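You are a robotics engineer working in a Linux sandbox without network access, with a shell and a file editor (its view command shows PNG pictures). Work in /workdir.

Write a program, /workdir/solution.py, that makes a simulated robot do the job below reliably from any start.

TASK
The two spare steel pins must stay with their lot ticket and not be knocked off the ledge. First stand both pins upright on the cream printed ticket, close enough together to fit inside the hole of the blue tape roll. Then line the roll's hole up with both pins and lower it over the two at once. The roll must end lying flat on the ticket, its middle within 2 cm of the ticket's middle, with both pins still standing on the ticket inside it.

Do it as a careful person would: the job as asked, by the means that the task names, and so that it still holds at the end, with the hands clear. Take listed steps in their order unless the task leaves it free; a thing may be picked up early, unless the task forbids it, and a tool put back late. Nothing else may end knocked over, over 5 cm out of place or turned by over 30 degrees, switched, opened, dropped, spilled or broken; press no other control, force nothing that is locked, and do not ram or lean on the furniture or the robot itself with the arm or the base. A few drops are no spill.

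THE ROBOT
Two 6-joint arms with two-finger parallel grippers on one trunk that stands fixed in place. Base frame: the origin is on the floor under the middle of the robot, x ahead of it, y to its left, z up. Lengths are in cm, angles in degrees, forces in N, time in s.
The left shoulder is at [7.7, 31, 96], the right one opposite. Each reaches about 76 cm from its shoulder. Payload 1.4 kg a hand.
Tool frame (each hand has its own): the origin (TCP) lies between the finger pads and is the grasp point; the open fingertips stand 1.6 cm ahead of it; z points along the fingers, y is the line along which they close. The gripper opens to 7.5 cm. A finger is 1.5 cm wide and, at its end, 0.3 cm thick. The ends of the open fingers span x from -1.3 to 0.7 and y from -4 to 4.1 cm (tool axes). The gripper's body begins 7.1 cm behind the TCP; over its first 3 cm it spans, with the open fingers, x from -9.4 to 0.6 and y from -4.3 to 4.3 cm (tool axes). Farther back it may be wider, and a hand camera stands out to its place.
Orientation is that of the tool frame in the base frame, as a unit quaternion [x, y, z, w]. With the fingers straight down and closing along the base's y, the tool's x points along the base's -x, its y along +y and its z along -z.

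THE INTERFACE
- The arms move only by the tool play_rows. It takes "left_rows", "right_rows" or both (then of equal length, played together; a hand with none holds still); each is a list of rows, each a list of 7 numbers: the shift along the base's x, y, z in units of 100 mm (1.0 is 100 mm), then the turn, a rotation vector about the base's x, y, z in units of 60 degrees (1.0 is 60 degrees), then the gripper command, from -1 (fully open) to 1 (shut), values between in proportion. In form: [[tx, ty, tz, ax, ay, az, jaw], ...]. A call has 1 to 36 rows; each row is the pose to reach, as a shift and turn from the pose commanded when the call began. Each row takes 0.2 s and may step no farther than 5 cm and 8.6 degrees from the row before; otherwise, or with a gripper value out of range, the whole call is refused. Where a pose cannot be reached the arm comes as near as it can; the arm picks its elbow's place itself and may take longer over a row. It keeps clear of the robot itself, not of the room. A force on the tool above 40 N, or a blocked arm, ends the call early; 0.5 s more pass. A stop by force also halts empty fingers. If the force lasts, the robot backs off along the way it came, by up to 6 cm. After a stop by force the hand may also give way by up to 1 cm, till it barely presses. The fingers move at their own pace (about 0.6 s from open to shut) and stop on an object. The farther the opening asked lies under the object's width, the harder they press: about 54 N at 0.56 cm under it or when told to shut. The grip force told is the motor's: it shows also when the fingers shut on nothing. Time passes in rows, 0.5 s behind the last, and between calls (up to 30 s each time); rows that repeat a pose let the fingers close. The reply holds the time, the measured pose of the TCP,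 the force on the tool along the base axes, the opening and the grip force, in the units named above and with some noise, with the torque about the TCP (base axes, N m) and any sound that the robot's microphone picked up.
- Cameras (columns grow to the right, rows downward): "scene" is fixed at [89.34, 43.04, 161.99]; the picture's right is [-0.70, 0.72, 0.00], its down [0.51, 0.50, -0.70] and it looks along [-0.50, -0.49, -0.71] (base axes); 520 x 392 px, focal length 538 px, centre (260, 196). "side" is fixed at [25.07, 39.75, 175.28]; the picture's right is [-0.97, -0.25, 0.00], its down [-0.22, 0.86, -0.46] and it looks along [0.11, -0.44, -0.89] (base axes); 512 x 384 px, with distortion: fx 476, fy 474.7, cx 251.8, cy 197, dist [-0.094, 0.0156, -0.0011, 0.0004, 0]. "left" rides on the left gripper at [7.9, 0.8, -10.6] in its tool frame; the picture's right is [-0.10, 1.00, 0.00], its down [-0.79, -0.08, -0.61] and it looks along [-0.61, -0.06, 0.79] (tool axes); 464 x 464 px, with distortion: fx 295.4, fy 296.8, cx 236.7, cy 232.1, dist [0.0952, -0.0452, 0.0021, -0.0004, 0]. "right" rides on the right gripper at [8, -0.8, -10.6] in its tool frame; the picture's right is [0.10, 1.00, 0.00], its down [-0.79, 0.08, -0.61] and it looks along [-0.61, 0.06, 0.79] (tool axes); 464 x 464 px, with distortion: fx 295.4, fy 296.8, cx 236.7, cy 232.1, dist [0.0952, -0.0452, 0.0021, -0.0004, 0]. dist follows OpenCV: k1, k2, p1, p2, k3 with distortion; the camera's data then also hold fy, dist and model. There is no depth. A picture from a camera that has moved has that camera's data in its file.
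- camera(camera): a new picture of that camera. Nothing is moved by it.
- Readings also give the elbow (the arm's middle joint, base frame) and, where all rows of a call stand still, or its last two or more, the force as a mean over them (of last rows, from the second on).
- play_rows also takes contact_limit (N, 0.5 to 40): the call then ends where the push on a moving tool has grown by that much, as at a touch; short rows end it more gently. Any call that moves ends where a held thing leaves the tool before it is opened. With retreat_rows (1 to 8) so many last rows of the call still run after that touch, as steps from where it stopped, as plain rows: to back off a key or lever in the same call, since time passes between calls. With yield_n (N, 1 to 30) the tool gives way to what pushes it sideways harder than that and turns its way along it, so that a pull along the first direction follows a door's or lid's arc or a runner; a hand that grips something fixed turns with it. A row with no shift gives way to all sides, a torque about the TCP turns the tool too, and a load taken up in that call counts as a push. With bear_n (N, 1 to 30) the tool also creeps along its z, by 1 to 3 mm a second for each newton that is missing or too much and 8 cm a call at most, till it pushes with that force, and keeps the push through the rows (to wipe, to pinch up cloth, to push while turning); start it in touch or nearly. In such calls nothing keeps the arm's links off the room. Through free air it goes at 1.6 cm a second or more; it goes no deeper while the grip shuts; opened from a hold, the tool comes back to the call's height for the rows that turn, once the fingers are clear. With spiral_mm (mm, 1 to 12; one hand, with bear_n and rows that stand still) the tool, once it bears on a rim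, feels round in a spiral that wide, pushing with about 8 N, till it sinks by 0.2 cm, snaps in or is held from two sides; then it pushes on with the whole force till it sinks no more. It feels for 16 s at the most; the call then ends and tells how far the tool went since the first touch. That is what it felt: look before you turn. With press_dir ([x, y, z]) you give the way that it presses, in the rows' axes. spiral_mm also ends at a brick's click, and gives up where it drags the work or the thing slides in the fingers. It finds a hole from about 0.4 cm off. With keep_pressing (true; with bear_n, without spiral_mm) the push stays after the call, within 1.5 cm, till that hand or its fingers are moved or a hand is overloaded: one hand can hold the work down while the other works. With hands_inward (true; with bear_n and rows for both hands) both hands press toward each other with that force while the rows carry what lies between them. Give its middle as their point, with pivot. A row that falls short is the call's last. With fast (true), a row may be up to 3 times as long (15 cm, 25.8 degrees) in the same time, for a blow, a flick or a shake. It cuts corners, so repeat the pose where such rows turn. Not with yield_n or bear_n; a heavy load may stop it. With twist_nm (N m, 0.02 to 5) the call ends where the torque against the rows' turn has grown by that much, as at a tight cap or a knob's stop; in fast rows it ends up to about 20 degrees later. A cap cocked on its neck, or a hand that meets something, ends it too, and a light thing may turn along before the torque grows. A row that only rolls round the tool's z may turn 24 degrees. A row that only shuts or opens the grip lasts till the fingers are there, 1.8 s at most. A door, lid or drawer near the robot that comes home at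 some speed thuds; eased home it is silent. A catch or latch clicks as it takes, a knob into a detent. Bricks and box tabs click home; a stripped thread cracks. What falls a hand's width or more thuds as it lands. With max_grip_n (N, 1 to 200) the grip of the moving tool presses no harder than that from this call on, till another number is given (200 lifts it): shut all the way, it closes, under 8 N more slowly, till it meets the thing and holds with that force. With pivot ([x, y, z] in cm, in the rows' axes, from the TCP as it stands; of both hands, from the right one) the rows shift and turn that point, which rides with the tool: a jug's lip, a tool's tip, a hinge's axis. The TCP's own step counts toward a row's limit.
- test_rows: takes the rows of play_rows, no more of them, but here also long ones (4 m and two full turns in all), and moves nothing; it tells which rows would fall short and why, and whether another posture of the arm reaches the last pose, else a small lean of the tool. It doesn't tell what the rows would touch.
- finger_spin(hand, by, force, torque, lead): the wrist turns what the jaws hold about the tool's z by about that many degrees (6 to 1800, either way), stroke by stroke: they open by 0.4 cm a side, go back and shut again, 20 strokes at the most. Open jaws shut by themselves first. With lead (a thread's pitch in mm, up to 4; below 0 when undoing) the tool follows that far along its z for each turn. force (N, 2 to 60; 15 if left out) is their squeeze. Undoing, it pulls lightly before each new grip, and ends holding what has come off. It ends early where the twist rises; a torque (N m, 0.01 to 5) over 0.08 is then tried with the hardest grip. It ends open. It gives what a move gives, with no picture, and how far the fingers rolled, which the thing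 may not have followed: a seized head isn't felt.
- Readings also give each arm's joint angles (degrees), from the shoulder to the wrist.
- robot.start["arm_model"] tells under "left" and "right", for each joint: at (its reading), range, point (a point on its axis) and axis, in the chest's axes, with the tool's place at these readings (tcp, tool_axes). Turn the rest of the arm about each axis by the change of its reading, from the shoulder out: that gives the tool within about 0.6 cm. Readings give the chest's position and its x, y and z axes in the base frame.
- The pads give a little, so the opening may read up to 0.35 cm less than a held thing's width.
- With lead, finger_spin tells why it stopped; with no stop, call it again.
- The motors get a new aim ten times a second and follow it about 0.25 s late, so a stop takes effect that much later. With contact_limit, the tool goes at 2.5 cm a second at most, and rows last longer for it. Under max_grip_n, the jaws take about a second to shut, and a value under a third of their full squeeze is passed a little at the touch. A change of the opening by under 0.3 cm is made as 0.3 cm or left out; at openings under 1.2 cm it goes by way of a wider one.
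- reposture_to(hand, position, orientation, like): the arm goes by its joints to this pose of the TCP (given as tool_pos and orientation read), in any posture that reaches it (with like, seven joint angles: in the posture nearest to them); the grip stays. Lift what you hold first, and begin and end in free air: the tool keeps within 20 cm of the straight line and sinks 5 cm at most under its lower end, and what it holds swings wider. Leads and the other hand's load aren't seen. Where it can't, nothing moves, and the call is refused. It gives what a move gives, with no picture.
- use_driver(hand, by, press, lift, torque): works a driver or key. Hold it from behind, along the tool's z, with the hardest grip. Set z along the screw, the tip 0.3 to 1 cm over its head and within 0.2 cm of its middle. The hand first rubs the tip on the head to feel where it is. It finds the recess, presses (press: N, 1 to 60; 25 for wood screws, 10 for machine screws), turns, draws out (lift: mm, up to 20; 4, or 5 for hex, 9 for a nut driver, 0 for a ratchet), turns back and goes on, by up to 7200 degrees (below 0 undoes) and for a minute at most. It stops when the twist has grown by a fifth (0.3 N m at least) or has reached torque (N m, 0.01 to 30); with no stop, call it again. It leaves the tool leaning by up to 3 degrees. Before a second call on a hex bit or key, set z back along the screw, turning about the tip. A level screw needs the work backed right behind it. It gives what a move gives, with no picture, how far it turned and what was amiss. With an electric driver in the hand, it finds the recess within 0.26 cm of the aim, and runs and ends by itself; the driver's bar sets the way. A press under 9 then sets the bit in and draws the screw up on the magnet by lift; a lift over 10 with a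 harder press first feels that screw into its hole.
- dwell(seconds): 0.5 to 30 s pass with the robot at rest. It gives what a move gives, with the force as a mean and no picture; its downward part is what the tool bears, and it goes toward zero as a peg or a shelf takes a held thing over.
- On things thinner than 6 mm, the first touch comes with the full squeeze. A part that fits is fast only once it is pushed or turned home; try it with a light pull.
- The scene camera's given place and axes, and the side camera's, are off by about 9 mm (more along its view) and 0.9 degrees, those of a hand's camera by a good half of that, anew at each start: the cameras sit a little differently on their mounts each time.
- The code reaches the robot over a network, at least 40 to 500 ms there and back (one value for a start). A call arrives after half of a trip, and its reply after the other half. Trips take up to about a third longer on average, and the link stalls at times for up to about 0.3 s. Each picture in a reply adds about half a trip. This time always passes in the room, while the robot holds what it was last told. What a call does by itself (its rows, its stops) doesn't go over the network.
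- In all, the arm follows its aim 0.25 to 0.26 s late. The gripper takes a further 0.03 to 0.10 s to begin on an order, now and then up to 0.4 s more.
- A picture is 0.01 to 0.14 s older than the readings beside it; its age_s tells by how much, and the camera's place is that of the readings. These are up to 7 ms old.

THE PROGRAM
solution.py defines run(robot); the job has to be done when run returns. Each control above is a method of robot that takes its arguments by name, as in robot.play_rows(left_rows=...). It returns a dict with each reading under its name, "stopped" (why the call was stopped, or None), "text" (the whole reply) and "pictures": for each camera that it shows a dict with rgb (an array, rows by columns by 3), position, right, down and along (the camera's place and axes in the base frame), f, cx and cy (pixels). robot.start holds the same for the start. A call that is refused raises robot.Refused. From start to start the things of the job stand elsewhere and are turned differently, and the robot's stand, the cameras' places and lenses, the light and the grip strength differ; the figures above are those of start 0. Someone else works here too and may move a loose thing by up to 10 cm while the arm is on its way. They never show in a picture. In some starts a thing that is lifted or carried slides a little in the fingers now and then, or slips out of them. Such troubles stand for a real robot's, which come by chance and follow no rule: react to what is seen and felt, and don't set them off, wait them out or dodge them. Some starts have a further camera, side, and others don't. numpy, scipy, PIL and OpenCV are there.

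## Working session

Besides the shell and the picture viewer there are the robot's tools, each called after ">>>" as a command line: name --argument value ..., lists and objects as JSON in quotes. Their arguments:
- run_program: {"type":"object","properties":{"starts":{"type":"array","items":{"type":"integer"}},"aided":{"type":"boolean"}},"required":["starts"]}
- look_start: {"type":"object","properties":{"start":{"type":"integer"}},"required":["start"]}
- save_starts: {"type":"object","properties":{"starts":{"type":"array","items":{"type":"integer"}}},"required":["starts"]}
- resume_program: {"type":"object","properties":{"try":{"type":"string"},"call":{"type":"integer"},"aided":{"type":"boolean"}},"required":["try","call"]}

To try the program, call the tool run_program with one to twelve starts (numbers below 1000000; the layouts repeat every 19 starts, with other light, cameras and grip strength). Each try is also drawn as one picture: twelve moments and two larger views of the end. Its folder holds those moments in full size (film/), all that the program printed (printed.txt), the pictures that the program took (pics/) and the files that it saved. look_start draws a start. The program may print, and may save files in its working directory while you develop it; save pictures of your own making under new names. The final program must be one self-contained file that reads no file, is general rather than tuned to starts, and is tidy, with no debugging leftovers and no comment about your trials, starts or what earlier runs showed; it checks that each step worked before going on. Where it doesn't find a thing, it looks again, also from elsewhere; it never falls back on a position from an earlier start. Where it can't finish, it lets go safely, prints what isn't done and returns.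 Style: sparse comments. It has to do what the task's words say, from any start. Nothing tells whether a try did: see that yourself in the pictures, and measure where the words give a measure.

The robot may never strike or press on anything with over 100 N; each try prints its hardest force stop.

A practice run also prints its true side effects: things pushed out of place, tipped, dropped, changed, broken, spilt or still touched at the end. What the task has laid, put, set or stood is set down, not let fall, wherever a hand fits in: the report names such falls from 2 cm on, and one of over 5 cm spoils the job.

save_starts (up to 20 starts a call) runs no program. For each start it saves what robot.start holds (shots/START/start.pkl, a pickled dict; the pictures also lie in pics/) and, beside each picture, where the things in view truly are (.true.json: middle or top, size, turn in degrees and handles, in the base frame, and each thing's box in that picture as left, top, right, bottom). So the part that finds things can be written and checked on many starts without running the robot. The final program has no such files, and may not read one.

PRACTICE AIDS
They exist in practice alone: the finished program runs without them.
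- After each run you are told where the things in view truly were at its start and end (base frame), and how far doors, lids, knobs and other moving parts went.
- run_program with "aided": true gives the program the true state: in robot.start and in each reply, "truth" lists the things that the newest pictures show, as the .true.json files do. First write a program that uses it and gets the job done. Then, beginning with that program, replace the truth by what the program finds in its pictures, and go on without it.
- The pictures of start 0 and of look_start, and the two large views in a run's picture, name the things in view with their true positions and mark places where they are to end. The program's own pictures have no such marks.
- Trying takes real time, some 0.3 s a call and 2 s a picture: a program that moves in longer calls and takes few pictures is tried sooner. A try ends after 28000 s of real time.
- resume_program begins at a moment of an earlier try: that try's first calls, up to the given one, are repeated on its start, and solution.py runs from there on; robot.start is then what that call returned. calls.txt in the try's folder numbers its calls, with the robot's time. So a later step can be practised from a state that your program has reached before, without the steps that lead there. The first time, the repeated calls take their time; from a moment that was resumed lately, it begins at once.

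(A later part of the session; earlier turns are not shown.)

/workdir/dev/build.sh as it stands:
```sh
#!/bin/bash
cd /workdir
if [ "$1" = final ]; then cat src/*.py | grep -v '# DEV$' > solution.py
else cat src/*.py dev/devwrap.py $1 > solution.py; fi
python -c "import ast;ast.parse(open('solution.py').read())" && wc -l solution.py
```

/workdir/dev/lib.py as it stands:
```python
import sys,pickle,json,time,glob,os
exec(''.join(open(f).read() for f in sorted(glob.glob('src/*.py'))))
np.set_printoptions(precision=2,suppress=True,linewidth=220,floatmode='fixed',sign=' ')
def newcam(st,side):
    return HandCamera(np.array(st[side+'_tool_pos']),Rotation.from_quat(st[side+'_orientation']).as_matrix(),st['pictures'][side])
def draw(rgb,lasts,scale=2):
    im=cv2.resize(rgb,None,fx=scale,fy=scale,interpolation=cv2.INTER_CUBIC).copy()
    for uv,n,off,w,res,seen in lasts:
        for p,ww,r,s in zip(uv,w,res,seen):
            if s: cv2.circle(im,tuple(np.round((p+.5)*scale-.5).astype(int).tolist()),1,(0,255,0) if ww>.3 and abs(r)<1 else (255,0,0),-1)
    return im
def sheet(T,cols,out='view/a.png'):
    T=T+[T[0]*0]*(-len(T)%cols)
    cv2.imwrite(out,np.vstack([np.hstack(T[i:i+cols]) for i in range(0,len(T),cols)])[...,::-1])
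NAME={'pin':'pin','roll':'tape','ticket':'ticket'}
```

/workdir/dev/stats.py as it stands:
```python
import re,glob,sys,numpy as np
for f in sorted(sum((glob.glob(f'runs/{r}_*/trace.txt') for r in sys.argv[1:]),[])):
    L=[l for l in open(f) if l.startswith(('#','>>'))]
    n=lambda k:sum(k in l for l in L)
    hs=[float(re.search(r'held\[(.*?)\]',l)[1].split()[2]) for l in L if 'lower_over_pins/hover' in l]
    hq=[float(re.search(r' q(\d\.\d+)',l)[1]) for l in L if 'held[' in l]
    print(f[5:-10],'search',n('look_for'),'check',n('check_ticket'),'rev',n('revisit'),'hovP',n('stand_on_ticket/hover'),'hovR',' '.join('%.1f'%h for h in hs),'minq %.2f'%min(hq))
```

>>> run_program --starts '[98,99,100,101,102,103,104,105,106,107,108,109]'

```text
start 98: the program ran to its end; ended at 202 s after 108 calls; force stops 0; side effects: none; picture: runs/025_start98/film.png
truly, at the start (base frame, cm): spare jack pin middle [37.1, 11.9, 77.7], turned 93.0 degrees; lot ticket middle [53.9, 1.7, 75.5], turned -34.0 degrees; spare jack pin middle [37.5, -17.8, 77.7], turned -180.0 degrees; masking tape middle [57.1, -24.6, 76.7], turned 123.0 degrees
truly, at the end (base frame, cm): spare jack pin middle [54.9, 2.8, 77.8], turned 93.0 degrees; lot ticket middle [53.9, 1.7, 75.5], turned -34.0 degrees; spare jack pin middle [52.9, 0.6, 77.8], turned -168.0 degrees; masking tape middle [53.9, 1.7, 76.8], turned 160.0 degrees
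Done.

start 99: the program ran to its end; ended at 291 s after 162 calls; force stops 0; side effects: none; picture: runs/025_start99/film.png
truly, at the start (base frame, cm): spare jack pin middle [41.5, 5.3, 77.7], turned -169.0 degrees; lot ticket middle [53.5, 10.9, 75.5], turned 20.0 degrees; spare jack pin middle [38.0, -16.6, 77.7], turned 112.0 degrees; masking tape middle [56.2, -10.3, 76.7], turned -80.0 degrees
truly, at the end (base frame, cm): spare jack pin middle [53.1, 18.3, 77.8], turned -148.0 degrees; lot ticket middle [51.8, 18.6, 75.5], turned 15.0 degrees; spare jack pin middle [50.1, 19.3, 77.8], turned 156.0 degrees; masking tape middle [51.6, 18.8, 76.8], turned -56.0 degrees
Setback: the ticket is not where it was
Done.

start 100: the program ran to its end; ended at 263 s after 151 calls; force stops 0; side effects: none; picture: runs/025_start100/film.png
truly, at the start (base frame, cm): spare jack pin middle [37.8, 11.7, 77.7], turned -114.0 degrees; lot ticket middle [57.5, 9.8, 75.5], turned 71.0 degrees; spare jack pin middle [38.9, -13.9, 77.7], turned -110.0 degrees; masking tape middle [51.2, -27.0, 76.7], turned -147.0 degrees
truly, at the end (base frame, cm): spare jack pin middle [59.1, 9.1, 77.8], turned -104.0 degrees; lot ticket middle [57.5, 9.8, 75.5], turned 71.0 degrees; spare jack pin middle [56.4, 10.3, 77.8], turned -78.0 degrees; masking tape middle [57.7, 9.8, 76.8], turned -104.0 degrees
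Setback: the roll is not where it was
Done.

start 101: the program ran to its end; ended at 207 s after 123 calls; force stops 0; side effects: none; picture: runs/025_start101/film.png
truly, at the start (base frame, cm): spare jack pin middle [48.9, 27.4, 77.7], turned 23.0 degrees; lot ticket middle [52.5, 13.5, 75.5], turned -141.0 degrees; spare jack pin middle [40.4, -8.9, 77.7], turned 89.0 degrees; masking tape middle [51.2, -13.3, 76.7], turned -119.0 degrees
truly, at the end (base frame, cm): spare jack pin middle [53.9, 12.8, 77.8], turned 7.0 degrees; lot ticket middle [52.5, 13.5, 75.5], turned -141.0 degrees; spare jack pin middle [51.2, 14.2, 77.8], turned 119.0 degrees; masking tape middle [52.4, 13.7, 76.8], turned -133.0 degrees
Done.

start 102: the program ran to its end; ended at 245 s after 115 calls; force stops 0; side effects: none; picture: runs/025_start102/film.png
truly, at the start (base frame, cm): spare jack pin middle [42.1, 0.3, 77.7], turned -62.0 degrees; lot ticket middle [53.3, 2.4, 75.5], turned -35.0 degrees; spare jack pin middle [42.5, -17.0, 77.7], turned -138.0 degrees; masking tape middle [38.8, -35.8, 76.7], turned 19.0 degrees
truly, at the end (base frame, cm): spare jack pin middle [54.4, 3.5, 77.8], turned -53.0 degrees; lot ticket middle [53.3, 2.4, 75.5], turned -35.0 degrees; spare jack pin middle [52.6, 1.3, 77.8], turned -120.0 degrees; masking tape middle [53.4, 2.4, 76.8], turned 69.0 degrees
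Done.

start 103: the program ran to its end; ended at 194 s after 109 calls; force stops 0; side effects: none; picture: runs/025_start103/film.png
truly, at the start (base frame, cm): spare jack pin middle [38.4, 8.4, 77.7], turned -40.0 degrees; lot ticket middle [50.0, 13.0, 75.5], turned -82.0 degrees; spare jack pin middle [48.8, -10.3, 77.7], turned -113.0 degrees; masking tape middle [39.7, -21.7, 76.7], turned 153.0 degrees
truly, at the end (base frame, cm): spare jack pin middle [51.3, 12.6, 77.8], turned -27.0 degrees; lot ticket middle [50.0, 13.0, 75.5], turned -82.0 degrees; spare jack pin middle [48.4, 13.6, 77.8], turned -91.0 degrees; masking tape middle [49.9, 13.2, 76.8], turned 172.0 degrees
Done.

start 104: the program ran to its end; ended at 254 s after 124 calls; force stops 0; side effects: none; picture: runs/025_start104/film.png
truly, at the start (base frame, cm): spare jack pin middle [34.1, 10.9, 77.7], turned -48.0 degrees; lot ticket middle [51.0, 16.2, 75.5], turned 80.0 degrees; spare jack pin middle [38.0, 0.6, 77.7], turned -114.0 degrees; masking tape middle [46.1, -21.8, 76.7], turned -1.0 degrees
truly, at the end (base frame, cm): spare jack pin middle [52.4, 15.8, 77.8], turned -32.0 degrees; lot ticket middle [51.0, 16.2, 75.5], turned 80.0 degrees; spare jack pin middle [49.5, 16.7, 77.8], turned -88.0 degrees; masking tape middle [50.7, 16.3, 76.8], turned 33.0 degrees
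Done.

start 105: the program ran to its end; ended at 194 s after 99 calls; force stops 0; side effects: none; picture: runs/025_start105/film.png
truly, at the start (base frame, cm): spare jack pin middle [55.5, 14.7, 77.7], turned -128.0 degrees; lot ticket middle [55.3, 2.4, 75.5], turned 5.0 degrees; spare jack pin middle [42.4, -17.1, 77.7], turned -175.0 degrees; masking tape middle [61.6, -14.7, 76.7], turned -37.0 degrees
truly, at the end (base frame, cm): spare jack pin middle [56.3, 3.3, 77.8], turned -137.0 degrees; lot ticket middle [55.3, 2.4, 75.5], turned 5.0 degrees; spare jack pin middle [54.2, 1.3, 77.8], turned -161.0 degrees; masking tape middle [55.2, 2.5, 76.8], turned -23.0 degrees
Done.

start 106: the program ran to its end; ended at 233 s after 126 calls; force stops 0; side effects: none; picture: runs/025_start106/film.png
truly, at the start (base frame, cm): spare jack pin middle [41.5, 15.0, 77.7], turned 144.0 degrees; lot ticket middle [50.9, 13.1, 75.5], turned -61.0 degrees; spare jack pin middle [52.5, 0.0, 77.7], turned -154.0 degrees; masking tape middle [45.5, -16.8, 76.7], turned -170.0 degrees
truly, at the end (base frame, cm): spare jack pin middle [52.2, 12.6, 77.8], turned 148.0 degrees; lot ticket middle [50.9, 13.1, 75.5], turned -61.0 degrees; spare jack pin middle [49.4, 13.5, 77.8], turned -142.0 degrees; masking tape middle [50.9, 13.2, 76.8], turned -156.0 degrees
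Setback: the roll is sliding out of the fingers
Done.

start 107: the program ran to its end; ended at 276 s after 145 calls; force stops 0; side effects: none; picture: runs/025_start107/film.png
truly, at the start (base frame, cm): spare jack pin middle [41.2, 15.8, 77.7], turned -170.0 degrees; lot ticket middle [55.1, 17.3, 75.5], turned 143.0 degrees; spare jack pin middle [39.2, -19.1, 77.7], turned -127.0 degrees; masking tape middle [57.1, -19.1, 76.7], turned 9.0 degrees
truly, at the end (base frame, cm): spare jack pin middle [56.4, 17.0, 77.8], turned -162.0 degrees; lot ticket middle [55.1, 17.3, 75.5], turned 143.0 degrees; spare jack pin middle [53.3, 17.7, 77.8], turned -87.0 degrees; masking tape middle [54.9, 17.3, 76.8], turned 51.0 degrees
Setback: the roll is not where it was
Done.

start 108: the program ran to its end; ended at 228 s after 131 calls; force stops 0; side effects: none; picture: runs/025_start108/film.png
truly, at the start (base frame, cm): spare jack pin middle [58.0, 5.6, 77.7], turned -113.0 degrees; lot ticket middle [49.6, 5.0, 75.5], turned 18.0 degrees; spare jack pin middle [45.0, -18.6, 77.7], turned -118.0 degrees; masking tape middle [51.0, -37.8, 76.7], turned -70.0 degrees
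truly, at the end (base frame, cm): spare jack pin middle [50.8, 6.1, 77.8], turned -116.0 degrees; lot ticket middle [49.6, 5.0, 75.5], turned 18.0 degrees; spare jack pin middle [48.8, 4.3, 77.8], turned -97.0 degrees; masking tape middle [50.0, 5.3, 76.8], turned -16.0 degrees
Setback: the roll is not where it was
Done.

start 109: the program ran to its end; ended at 245 s after 133 calls; force stops 0; side effects: none; picture: runs/025_start109/film.png
truly, at the start (base frame, cm): spare jack pin middle [57.1, 16.9, 77.7], turned -60.0 degrees; lot ticket middle [41.8, 11.9, 75.5], turned -176.0 degrees; spare jack pin middle [38.6, -7.4, 77.7], turned -177.0 degrees; masking tape middle [46.0, -27.0, 76.7], turned 44.0 degrees
truly, at the end (base frame, cm): spare jack pin middle [42.6, 13.1, 77.8], turned -70.0 degrees; lot ticket middle [41.8, 11.9, 75.5], turned -176.0 degrees; spare jack pin middle [41.0, 10.6, 77.8], turned -162.0 degrees; masking tape middle [41.7, 11.8, 76.8], turned 99.0 degrees
Setback: the pin is sliding out of the fingers
Setback: the roll is not where it was
Done.
```

>>> run_program --starts '[110,111,112,113,114,115,116,117,118,119,120,121]'

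```text
start 110: the program ran to its end; ended at 259 s after 126 calls; force stops 0; side effects: none; picture: runs/026_start110/film.png
truly, at the start (base frame, cm): spare jack pin middle [38.8, 19.6, 77.7], turned 68.0 degrees; lot ticket middle [45.9, 2.6, 75.5], turned -177.0 degrees; spare jack pin middle [41.6, -17.1, 77.7], turned 73.0 degrees; masking tape middle [55.1, -19.8, 76.7], turned 16.0 degrees
truly, at the end (base frame, cm): spare jack pin middle [47.0, 3.5, 77.8], turned 49.0 degrees; lot ticket middle [45.9, 2.6, 75.5], turned -177.0 degrees; spare jack pin middle [45.0, 1.6, 77.8], turned 92.0 degrees; masking tape middle [46.0, 2.4, 76.8], turned 42.0 degrees
Setback: the ticket is not where it was
Done.

start 111: the program ran to its end; ended at 287 s after 127 calls; force stops 0; side effects: none; picture: runs/026_start111/film.png
truly, at the start (base frame, cm): spare jack pin middle [50.6, 37.5, 77.7], turned -69.0 degrees; lot ticket middle [54.6, 28.4, 75.5], turned 73.0 degrees; spare jack pin middle [40.3, 1.6, 77.7], turned -44.0 degrees; masking tape middle [56.0, -14.7, 76.7], turned -72.0 degrees
truly, at the end (base frame, cm): spare jack pin middle [56.3, 28.3, 77.8], turned -80.0 degrees; lot ticket middle [54.6, 28.4, 75.5], turned 73.0 degrees; spare jack pin middle [53.3, 28.6, 77.8], turned -6.0 degrees; masking tape middle [54.8, 28.5, 76.8], turned -32.0 degrees; right-foot black outsole middle [51.0, -70.7, 75.9], turned 0.0 degrees
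Done.

start 112: the program ran to its end; ended at 224 s after 119 calls; force stops 0; side effects: none; picture: runs/026_start112/film.png
truly, at the start (base frame, cm): spare jack pin middle [44.6, 16.4, 77.7], turned 4.0 degrees; lot ticket middle [60.3, 13.4, 75.5], turned 74.0 degrees; spare jack pin middle [39.9, 2.7, 77.7], turned -130.0 degrees; masking tape middle [53.9, -7.2, 76.7], turned 175.0 degrees
truly, at the end (base frame, cm): spare jack pin middle [61.9, 12.9, 77.8], turned 6.0 degrees; lot ticket middle [60.3, 13.4, 75.5], turned 74.0 degrees; spare jack pin middle [59.0, 13.9, 77.8], turned -109.0 degrees; masking tape middle [60.2, 13.6, 76.8], turned 171.0 degrees
Done.

start 113: the program ran to its end; ended at 204 s after 112 calls; force stops 0; side effects: none; picture: runs/026_start113/film.png
truly, at the start (base frame, cm): spare jack pin middle [34.7, 13.8, 77.7], turned -178.0 degrees; lot ticket middle [48.6, 17.6, 75.5], turned 38.0 degrees; spare jack pin middle [34.3, 1.1, 77.7], turned -146.0 degrees; masking tape middle [46.3, -14.8, 76.7], turned 174.0 degrees
truly, at the end (base frame, cm): spare jack pin middle [50.0, 17.2, 77.8], turned -164.0 degrees; lot ticket middle [48.6, 17.6, 75.5], turned 38.0 degrees; spare jack pin middle [47.3, 17.9, 77.8], turned -117.0 degrees; masking tape middle [48.8, 17.4, 76.8], turned -171.0 degrees
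Setback: the roll is not where it was
Done.

start 114: the program ran to its end; ended at 214 s after 122 calls; force stops 0; side effects: none; picture: runs/026_start114/film.png
truly, at the start (base frame, cm): spare jack pin middle [43.1, 14.2, 77.7], turned 0.0 degrees; lot ticket middle [48.2, 2.7, 75.5], turned 26.0 degrees; spare jack pin middle [45.5, -11.9, 77.7], turned 63.0 degrees; masking tape middle [60.9, -18.9, 76.7], turned 70.0 degrees
truly, at the end (base frame, cm): spare jack pin middle [49.3, 3.4, 77.8], turned -6.0 degrees; lot ticket middle [48.2, 2.7, 75.5], turned 26.0 degrees; spare jack pin middle [46.7, 1.8, 77.8], turned 78.0 degrees; masking tape middle [48.0, 2.4, 76.8], turned 95.0 degrees
Setback: the pin is sliding out of the fingers
Done.

start 115: the program ran to its end; ended at 278 s after 137 calls; force stops 0; side effects: none; picture: runs/026_start115/film.png
truly, at the start (base frame, cm): spare jack pin middle [41.1, 31.1, 77.7], turned 89.0 degrees; lot ticket middle [52.9, 25.7, 75.5], turned -165.0 degrees; spare jack pin middle [49.1, -3.9, 77.7], turned -19.0 degrees; masking tape middle [57.3, -19.9, 76.7], turned -48.0 degrees
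truly, at the end (base frame, cm): spare jack pin middle [54.5, 25.5, 77.8], turned 82.0 degrees; lot ticket middle [52.9, 25.7, 75.5], turned -165.0 degrees; spare jack pin middle [51.6, 26.0, 77.8], turned 16.0 degrees; masking tape middle [53.0, 25.7, 76.8], turned -23.0 degrees
Setback: the roll is not where it was
Done.

start 116: the program ran to its end; ended at 250 s after 126 calls; force stops 0; side effects: none; picture: runs/026_start116/film.png
truly, at the start (base frame, cm): spare jack pin middle [50.8, 10.9, 77.7], turned -91.0 degrees; lot ticket middle [58.1, -4.1, 75.5], turned 53.0 degrees; spare jack pin middle [46.5, -19.3, 77.7], turned -131.0 degrees; masking tape middle [40.2, -29.5, 76.7], turned 93.0 degrees
truly, at the end (base frame, cm): spare jack pin middle [59.4, -3.0, 77.8], turned -110.0 degrees; lot ticket middle [58.1, -4.1, 75.5], turned 53.0 degrees; spare jack pin middle [57.0, -4.9, 77.8], turned -124.0 degrees; masking tape middle [58.2, -4.0, 76.8], turned 137.0 degrees
Setback: the pin is sliding out of the fingers
Setback: stopped in row 3 (right hand): the held thing left the tool; the commanded pose is now the measured one
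Done.

start 117: the program ran to its end; ended at 214 s after 120 calls; force stops 0; side effects: none; picture: runs/026_start117/film.png
truly, at the start (base frame, cm): spare jack pin middle [37.1, 11.9, 77.7], turned 93.0 degrees; lot ticket middle [53.9, 1.7, 75.5], turned -34.0 degrees; spare jack pin middle [37.5, -17.8, 77.7], turned -180.0 degrees; masking tape middle [57.1, -24.6, 76.7], turned 123.0 degrees
truly, at the end (base frame, cm): spare jack pin middle [54.9, 2.8, 77.8], turned 93.0 degrees; lot ticket middle [53.9, 1.7, 75.5], turned -34.0 degrees; spare jack pin middle [52.9, 0.5, 77.8], turned -168.0 degrees; masking tape middle [54.0, 1.6, 76.8], turned 163.0 degrees
Done.

start 118: the program ran to its end; ended at 228 s after 124 calls; force stops 0; side effects: none; picture: runs/026_start118/film.png
truly, at the start (base frame, cm): spare jack pin middle [41.5, 5.3, 77.7], turned -169.0 degrees; lot ticket middle [53.5, 10.9, 75.5], turned 20.0 degrees; spare jack pin middle [38.0, -16.6, 77.7], turned 112.0 degrees; masking tape middle [56.2, -10.3, 76.7], turned -80.0 degrees
truly, at the end (base frame, cm): spare jack pin middle [55.1, 10.2, 77.8], turned -156.0 degrees; lot ticket middle [53.5, 10.9, 75.5], turned 20.0 degrees; spare jack pin middle [52.4, 11.5, 77.8], turned 146.0 degrees; masking tape middle [53.5, 10.9, 76.8], turned -87.0 degrees
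Setback: the roll is not where it was
Done.

start 119: the program ran to its end; ended at 288 s after 164 calls; force stops 0; side effects: none; picture: runs/026_start119/film.png
truly, at the start (base frame, cm): spare jack pin middle [37.8, 11.7, 77.7], turned -114.0 degrees; lot ticket middle [57.5, 9.8, 75.5], turned 71.0 degrees; spare jack pin middle [38.9, -13.9, 77.7], turned -110.0 degrees; masking tape middle [51.2, -27.0, 76.7], turned -147.0 degrees
truly, at the end (base frame, cm): spare jack pin middle [59.0, 9.0, 77.8], turned -105.0 degrees; lot ticket middle [57.5, 9.8, 75.5], turned 71.0 degrees; spare jack pin middle [56.6, 10.3, 77.8], turned -77.0 degrees; masking tape middle [57.9, 9.8, 76.8], turned -100.0 degrees
Done.

start 120: the program ran to its end; ended at 294 s after 153 calls; force stops 0; side effects: none; picture: runs/026_start120/film.png
truly, at the start (base frame, cm): spare jack pin middle [48.9, 27.4, 77.7], turned 23.0 degrees; lot ticket middle [52.5, 13.5, 75.5], turned -141.0 degrees; spare jack pin middle [40.4, -8.9, 77.7], turned 89.0 degrees; masking tape middle [51.2, -13.3, 76.7], turned -119.0 degrees
truly, at the end (base frame, cm): spare jack pin middle [54.0, 12.9, 77.8], turned 5.0 degrees; lot ticket middle [52.5, 13.5, 75.5], turned -141.0 degrees; spare jack pin middle [51.1, 14.2, 77.8], turned 120.0 degrees; masking tape middle [52.6, 13.7, 76.8], turned -95.0 degrees
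Setback: the pin is sliding out of the fingers
Done.

start 121: the program ran to its end; ended at 219 s after 109 calls; force stops 0; side effects: none; picture: runs/026_start121/film.png
truly, at the start (base frame, cm): spare jack pin middle [42.1, 0.3, 77.7], turned -62.0 degrees; lot ticket middle [53.3, 2.4, 75.5], turned -35.0 degrees; spare jack pin middle [42.5, -17.0, 77.7], turned -138.0 degrees; masking tape middle [38.8, -35.8, 76.7], turned 19.0 degrees
truly, at the end (base frame, cm): spare jack pin middle [54.7, 3.5, 77.8], turned -52.0 degrees; lot ticket middle [53.3, 2.4, 75.5], turned -35.0 degrees; spare jack pin middle [52.3, 1.6, 77.8], turned -122.0 degrees; masking tape middle [53.6, 2.6, 76.8], turned 69.0 degrees
Done.
```

```bash
cd /workdir && grep -v '^     call' runs/026_start110/trace.txt | grep -B5 -A6 "Setback" | cut -c1-190; echo; python dev/stats.py 026 | grep -E "119|110"; cat dev/show.py | head -20
```

```text
#5 l step/pick        tcp[38.05 20.02  3.51] st[75.51  2.34 -0.20] p[38.74 19.61]q0.89/1.00
#6 l step/pick        tcp[38.33 19.74  5.59] st[75.51  2.34 -0.20] held[39.14 19.53  1.98] lean1.2 q0.92
#7 l stand_on_ticket/carry tcp[42.98 12.10  4.87] st[75.51  2.34 -0.20] held[43.62 11.81  1.20] lean1.0 q0.89
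#8 l stand_on_ticket/carry tcp[45.65  7.62  5.07] st[75.51  2.34 -0.20] held[46.30  7.22  1.39] lean0.4 q0.90
#9 l stand_on_ticket/carry tcp[47.16  4.93  5.23] st[75.51  2.34 -0.20] held[47.82  4.50  1.52] lean0.4 q0.84
>> Setback: the ticket is not where it was
#10 l revisit/look_at  tcp[45.93  5.53 11.00] st[75.59  1.48 -0.95] p[ 42.75 -17.41]q0.87/0.40 p[47.87  4.52]q0.91/1.00 t[45.99  2.36]q1.00/1.00
>> pin [47.87  4.52] by left tilt 22 side 0 take -31/4.4 put -33/4.4 spot 
#11 l step/pick        tcp[47.32  4.87  6.85] st[75.72  2.06 -1.11] p[47.89  4.49]q0.84/1.00 t[46.01  2.33]q0.85/0.95
#12 l step/pick        tcp[47.44  4.67  3.84] st[75.66  2.18 -1.27] p[47.85  4.55]q0.87/1.00 t[45.99  2.44]q0.82/0.90
#13 l step/pick        tcp[47.17  4.87  4.84] st[75.70  2.09 -1.12] held[47.68  4.59  1.50] lean0.5 q0.86 t[45.94  2.26]q0.79/0.88
#14 l stand_on_ticket/carry tcp[46.74  3.44  4.94] st[75.71  2.07 -0.76] held[47.27  3.11  1.60] lean0.1 q0.82 t[45.83  2.21]q0.91/0.87

026_start110 search 3 check 3 rev 3 hovP 3 hovR 5.9 5.5 2.7 0.9 minq 0.72
026_start119 search 5 check 3 rev 5 hovP 5 hovR 5.6 5.9 5.7 2.8 0.6 minq 0.80
exec(open('dev/lib.py').read())
run=sys.argv[1];ids=[int(a) for a in sys.argv[2:]]
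log=pickle.load(open(f'runs/{run}/log.pkl','rb'));C=[r for n,k,r in log if n=='camera']
T=[]
for i in ids:
    r=C[i];rgb=list(r['pictures'].values())[0]['rgb']
    im=cv2.resize(draw(rgb,r.get('fits',[]),1)[:350],(464,350));cv2.putText(im,'%d %s'%(i,r.get('tag','')),(5,20),0,.5,(255,0,0),1);T.append(im)
sheet(T,min(4,len(T)))
```

```bash
cd /workdir && python dev/show.py 026_start110 7 8 9 13 && grep -v '^     call' runs/026_start110/trace.txt | head -5 | cut -c1-190
```

```text
#1 l look_for/look_at tcp[43.16  3.83 11.02] st[75.62  1.22 -1.11] t[45.82  2.43]q0.96/1.00 p[ 42.60 -17.48]q0.96/1.00
#2 r look_for/look_at tcp[ 37.77 -18.40  11.36] st[75.25  1.03 -2.83] t[45.62  2.49]q0.98/0.65 p[ 41.72 -17.32]q0.91/1.00 r[ 55.29 -19.72]q0.99/0.64
#3 l look_for/look_at tcp[35.07 20.39 10.76] st[75.51  1.55 -0.29] p[38.68 19.68]q0.84/1.00
>> pin [38.68 19.68] by left tilt 22 side 0 take -18/4.4 put -33/4.4 spot 
#4 l step/pick        tcp[38.03 19.90  7.28] st[75.62  2.66 -0.59] t[46.72  3.59]q0.91/0.63 p[38.74 19.68]q0.89/1.00
```

View /workdir/view/a.png

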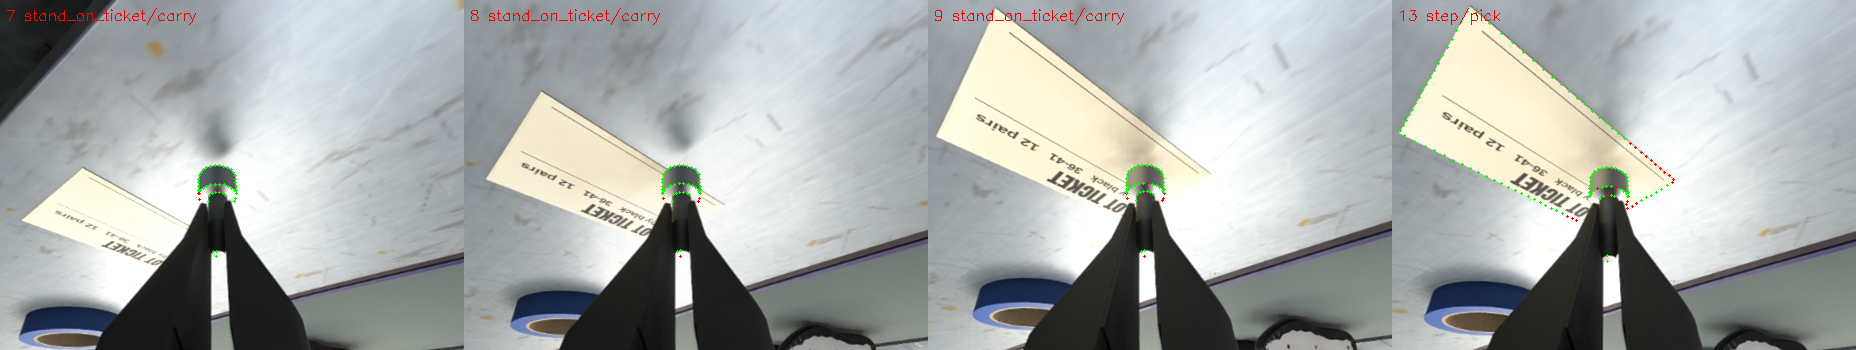

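```bash
cd /workdir && dev/build.sh final && cp -r src src_v4 && awk 'length>120{print FNR": "length}' solution.py; grep -n -i -E "DEV|truth|open\(|pickle|trace|debug" solution.py; sed -n '/    def step(self)/,$p' solution.py
```

```text
1381 solution.py
    def step(self):
        """Find what is lacking, or make the next move as far as one arm can."""
        if self.lacking():
            self.search()
            return
        thing, goal = self.next_move()
        arm = self.choose(self.arms, thing, goal)[0].arm
        if not thing.in_view or arm.parked or norm(arm.pose()[0][:2] - thing.xy) > 12:
            self.revisit(thing, arm)
        if self.next_move()[0] is not thing:
            return
        plan, spot = self.choose([arm], *self.next_move())
        self.pick(thing, plan)
        if spot is not None:
            self.carry(plan, lambda: spot)
            self.revisit(self.set_down(plan, spot), arm)
            return
        if thing.kind == 'roll':
            self.lower_over_pins(plan)
        else:
            self.stand_on_ticket(plan, goal)
        self.check_ticket(arm)

    def put_down_nearby(self, arm):
        foot, yaw = self.whereabouts(arm)
        stance = Stance(0, *attitude(arm.pose()[1]), OPENINGS[arm.held.kind][-1])
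        plan = Plan(0, arm, 0, stance, stance)
        spots = foot[:2] + grid(*[np.arange(-12, 13, 1.5)] * 2).reshape(-1, 2)
        gaps = clearance(load_points(arm.held.kind, 0) + np.pad(spots, ((0, 0), (0, 1)))[:, None], self.obstacles())
        cost = (norm(spots - foot[:2], axis=1) + 20 * np.maximum(.7 - gaps, 0) + 10 * (self.inset(spots) < 2)
                + np.maximum(norm(spots - arm.foot, axis=1) - norm(foot[:2] - arm.foot), 0))
        spot = spots[np.argmin(cost)]
        if norm(spot - foot[:2]) > .1:
            for xy in (foot[:2], spot):
                arm.move(*self.holding_pose(plan, xy, HIGH, yaw), 4)
        return self.set_down(plan, spot)

    def let_go(self, arm, at_once):
        """Put down what is still held, see where it has got to, and take the hand up."""
        held = arm.held
        if held and (at_once or arm.width < GRIPPED[held.kind][0] / 2):
            loose = Thing(held.kind, [*self.whereabouts(arm)[0][:2], 0])
            self.things.append(loose)
            arm.held = None
            if at_once:
                arm.grip(OPENINGS[held.kind][-1])
            self.revisit(loose, arm)
        elif held:
            self.revisit(self.put_down_nearby(arm), arm)
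        arm.rise(ABOVE)

    def free_hand(self, arm):
        return any(self.attempt(self.let_go, arm, tries >= 3) for tries in range(5))

    def attempt(self, action, *arguments):
        try:
            action(*arguments)
            return True
        except (Setback, self.robot.Refused) as setback:
            print('Setback:', setback)
            self.setbacks += 1
            return False

    def work(self):
        for _ in range(24):
            if not self.undone() or self.failed_searches == 2:
                break
            if self.attempt(self.step):
                self.setbacks = 0
            elif not all([self.free_hand(arm) for arm in self.arms]):
                break
        for arm in self.arms:
            self.attempt(arm.park)
        print('Not done: ' + '; '.join(self.undone()) if self.undone() else 'Done.')


def run(robot):
    Job(robot).work()
```

>>> run_program --starts '[122,123,124,125,126,127,128,129,130,131,132,133]'

```text
start 122: the program ran to its end; ended at 195 s after 106 calls; force stops 0; side effects: none; picture: runs/027_start122/film.png
truly, at the start (base frame, cm): spare jack pin middle [38.4, 8.4, 77.7], turned -40.0 degrees; lot ticket middle [50.0, 13.0, 75.5], turned -82.0 degrees; spare jack pin middle [48.8, -10.3, 77.7], turned -113.0 degrees; masking tape middle [39.7, -21.7, 76.7], turned 153.0 degrees
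truly, at the end (base frame, cm): spare jack pin middle [51.3, 12.6, 77.8], turned -27.0 degrees; lot ticket middle [50.0, 13.0, 75.5], turned -82.0 degrees; spare jack pin middle [48.5, 13.5, 77.8], turned -88.0 degrees; masking tape middle [49.9, 12.8, 76.8], turned 171.0 degrees
Done.

start 123: the program ran to its end; ended at 299 s after 140 calls; force stops 0; side effects: none; picture: runs/027_start123/film.png
truly, at the start (base frame, cm): spare jack pin middle [34.1, 10.9, 77.7], turned -48.0 degrees; lot ticket middle [51.0, 16.2, 75.5], turned 80.0 degrees; spare jack pin middle [38.0, 0.6, 77.7], turned -114.0 degrees; masking tape middle [46.1, -21.8, 76.7], turned -1.0 degrees
truly, at the end (base frame, cm): spare jack pin middle [52.5, 15.9, 77.8], turned -32.0 degrees; lot ticket middle [51.0, 16.2, 75.5], turned 80.0 degrees; spare jack pin middle [49.5, 16.7, 77.8], turned -89.0 degrees; masking tape middle [51.0, 16.1, 76.8], turned 52.0 degrees
Done.

start 124: the program ran to its end; ended at 209 s after 113 calls; force stops 0; side effects: none; picture: runs/027_start124/film.png
truly, at the start (base frame, cm): spare jack pin middle [55.5, 14.7, 77.7], turned -128.0 degrees; lot ticket middle [55.3, 2.4, 75.5], turned 5.0 degrees; spare jack pin middle [42.4, -17.1, 77.7], turned -175.0 degrees; masking tape middle [61.6, -14.7, 76.7], turned -37.0 degrees
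truly, at the end (base frame, cm): spare jack pin middle [56.3, 3.4, 77.8], turned -138.0 degrees; lot ticket middle [55.3, 2.4, 75.5], turned 5.0 degrees; spare jack pin middle [54.2, 1.4, 77.8], turned -161.0 degrees; masking tape middle [55.4, 2.4, 76.8], turned -15.0 degrees
Setback: the roll is not where it was
Done.

start 125: the program ran to its end; ended at 264 s after 122 calls; force stops 0; side effects: none; picture: runs/027_start125/film.png
truly, at the start (base frame, cm): spare jack pin middle [41.5, 15.0, 77.7], turned 144.0 degrees; lot ticket middle [50.9, 13.1, 75.5], turned -61.0 degrees; spare jack pin middle [52.5, 0.0, 77.7], turned -154.0 degrees; masking tape middle [45.5, -16.8, 76.7], turned -170.0 degrees
truly, at the end (base frame, cm): spare jack pin middle [49.7, 13.6, 77.8], turned 149.0 degrees; lot ticket middle [51.0, 13.1, 75.5], turned -61.0 degrees; spare jack pin middle [52.8, 12.6, 77.8], turned -142.0 degrees; masking tape middle [51.3, 13.0, 76.8], turned -144.0 degrees
Setback: the pin is sliding out of the fingers
Setback: stopped in row 9 (left hand): the held thing left the tool; the commanded pose is now the measured one
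Done.

start 126: the program ran to its end; ended at 529 s after 260 calls; force stops 0; side effects: none; picture: runs/027_start126/film.png
truly, at the start (base frame, cm): spare jack pin middle [41.2, 15.8, 77.7], turned -170.0 degrees; lot ticket middle [55.1, 17.3, 75.5], turned 143.0 degrees; spare jack pin middle [39.2, -19.1, 77.7], turned -127.0 degrees; masking tape middle [57.1, -19.1, 76.7], turned 9.0 degrees
truly, at the end (base frame, cm): spare jack pin middle [56.7, 16.9, 77.8], turned -168.0 degrees; lot ticket middle [55.1, 17.3, 75.5], turned 143.0 degrees; spare jack pin middle [53.9, 17.6, 77.8], turned -164.0 degrees; masking tape middle [55.3, 17.1, 76.8], turned 63.0 degrees
Setback: the pin is sliding out of the fingers
Setback: stopped in row 11 (left hand): the held thing left the tool; the commanded pose is now the measured one
Setback: the pin is not where it was
Setback: the pin is sliding out of the fingers
Setback: the roll is not where it was
Done.

start 127: the program ran to its end; ended at 216 s after 118 calls; force stops 0; side effects: none; picture: runs/027_start127/film.png
truly, at the start (base frame, cm): spare jack pin middle [58.0, 5.6, 77.7], turned -113.0 degrees; lot ticket middle [49.6, 5.0, 75.5], turned 18.0 degrees; spare jack pin middle [45.0, -18.6, 77.7], turned -118.0 degrees; masking tape middle [51.0, -37.8, 76.7], turned -70.0 degrees
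truly, at the end (base frame, cm): spare jack pin middle [50.8, 5.9, 77.8], turned -116.0 degrees; lot ticket middle [49.6, 5.0, 75.5], turned 18.0 degrees; spare jack pin middle [48.5, 4.1, 77.8], turned -97.0 degrees; masking tape middle [49.5, 4.9, 76.8], turned -23.0 degrees
Done.

start 128: the program ran to its end; ended at 222 s after 127 calls; force stops 0; side effects: none; picture: runs/027_start128/film.png
truly, at the start (base frame, cm): spare jack pin middle [57.1, 16.9, 77.7], turned -60.0 degrees; lot ticket middle [41.8, 11.9, 75.5], turned -176.0 degrees; spare jack pin middle [38.6, -7.4, 77.7], turned -177.0 degrees; masking tape middle [46.0, -27.0, 76.7], turned 44.0 degrees
truly, at the end (base frame, cm): spare jack pin middle [42.8, 12.9, 77.8], turned -71.0 degrees; lot ticket middle [41.8, 11.9, 75.5], turned -176.0 degrees; spare jack pin middle [40.6, 10.8, 77.8], turned -160.0 degrees; masking tape middle [41.8, 11.9, 76.8], turned 89.0 degrees
Setback: the pin is sliding out of the fingers
Done.

start 129: the program ran to its end; ended at 256 s after 127 calls; force stops 0; side effects: none; picture: runs/027_start129/film.png
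truly, at the start (base frame, cm): spare jack pin middle [38.8, 19.6, 77.7], turned 68.0 degrees; lot ticket middle [45.9, 2.6, 75.5], turned -177.0 degrees; spare jack pin middle [41.6, -17.1, 77.7], turned 73.0 degrees; masking tape middle [55.1, -19.8, 76.7], turned 16.0 degrees
truly, at the end (base frame, cm): spare jack pin middle [47.4, 3.2, 77.8], turned 51.0 degrees; lot ticket middle [45.9, 2.6, 75.5], turned -177.0 degrees; spare jack pin middle [44.5, 2.1, 77.8], turned 93.0 degrees; masking tape middle [45.9, 2.5, 76.8], turned 25.0 degrees
Setback: the roll is sliding out of the fingers
Done.

start 130: the program ran to its end; ended at 278 s after 135 calls; force stops 0; side effects: none; picture: runs/027_start130/film.png
truly, at the start (base frame, cm): spare jack pin middle [50.6, 37.5, 77.7], turned -69.0 degrees; lot ticket middle [54.6, 28.4, 75.5], turned 73.0 degrees; spare jack pin middle [40.3, 1.6, 77.7], turned -44.0 degrees; masking tape middle [56.0, -14.7, 76.7], turned -72.0 degrees
truly, at the end (base frame, cm): spare jack pin middle [56.2, 28.4, 77.8], turned -79.0 degrees; lot ticket middle [54.6, 28.4, 75.5], turned 73.0 degrees; spare jack pin middle [53.2, 28.6, 77.8], turned -6.0 degrees; masking tape middle [54.6, 28.6, 76.8], turned -18.0 degrees; right-foot black outsole middle [51.0, -70.7, 75.9], turned 0.0 degrees
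Done.

start 131: the program ran to its end; ended at 188 s after 98 calls; force stops 0; side effects: none; picture: runs/027_start131/film.png
truly, at the start (base frame, cm): spare jack pin middle [44.6, 16.4, 77.7], turned 4.0 degrees; lot ticket middle [60.3, 13.4, 75.5], turned 74.0 degrees; spare jack pin middle [39.9, 2.7, 77.7], turned -130.0 degrees; masking tape middle [53.9, -7.2, 76.7], turned 175.0 degrees
truly, at the end (base frame, cm): spare jack pin middle [62.2, 12.9, 77.8], turned 7.0 degrees; lot ticket middle [60.3, 13.4, 75.5], turned 74.0 degrees; spare jack pin middle [59.4, 13.7, 77.8], turned -109.0 degrees; masking tape middle [60.6, 13.3, 76.8], turned 176.0 degrees
Done.

start 132: the program ran to its end; ended at 278 s after 144 calls; force stops 0; side effects: none; picture: runs/027_start132/film.png
truly, at the start (base frame, cm): spare jack pin middle [34.7, 13.8, 77.7], turned -178.0 degrees; lot ticket middle [48.6, 17.6, 75.5], turned 38.0 degrees; spare jack pin middle [34.3, 1.1, 77.7], turned -146.0 degrees; masking tape middle [46.3, -14.8, 76.7], turned 174.0 degrees
truly, at the end (base frame, cm): spare jack pin middle [49.1, 17.5, 77.8], turned -171.0 degrees; lot ticket middle [50.5, 18.3, 75.5], turned 35.0 degrees; spare jack pin middle [51.5, 19.0, 77.8], turned -115.0 degrees; masking tape middle [50.5, 18.2, 76.8], turned -125.0 degrees
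Setback: the pin is sliding out of the fingers
Setback: the pin is sliding out of the fingers
Done.

start 133: the program ran to its end; ended at 220 s after 133 calls; force stops 0; side effects: none; picture: runs/027_start133/film.png
truly, at the start (base frame, cm): spare jack pin middle [43.1, 14.2, 77.7], turned 0.0 degrees; lot ticket middle [48.2, 2.7, 75.5], turned 26.0 degrees; spare jack pin middle [45.5, -11.9, 77.7], turned 63.0 degrees; masking tape middle [60.9, -18.9, 76.7], turned 70.0 degrees
truly, at the end (base frame, cm): spare jack pin middle [49.5, 3.7, 77.8], turned -9.0 degrees; lot ticket middle [48.2, 2.9, 75.5], turned 24.0 degrees; spare jack pin middle [46.9, 2.1, 77.8], turned 81.0 degrees; masking tape middle [48.2, 2.9, 76.8], turned 97.0 degrees
Setback: the pin is sliding out of the fingers
Done.
```

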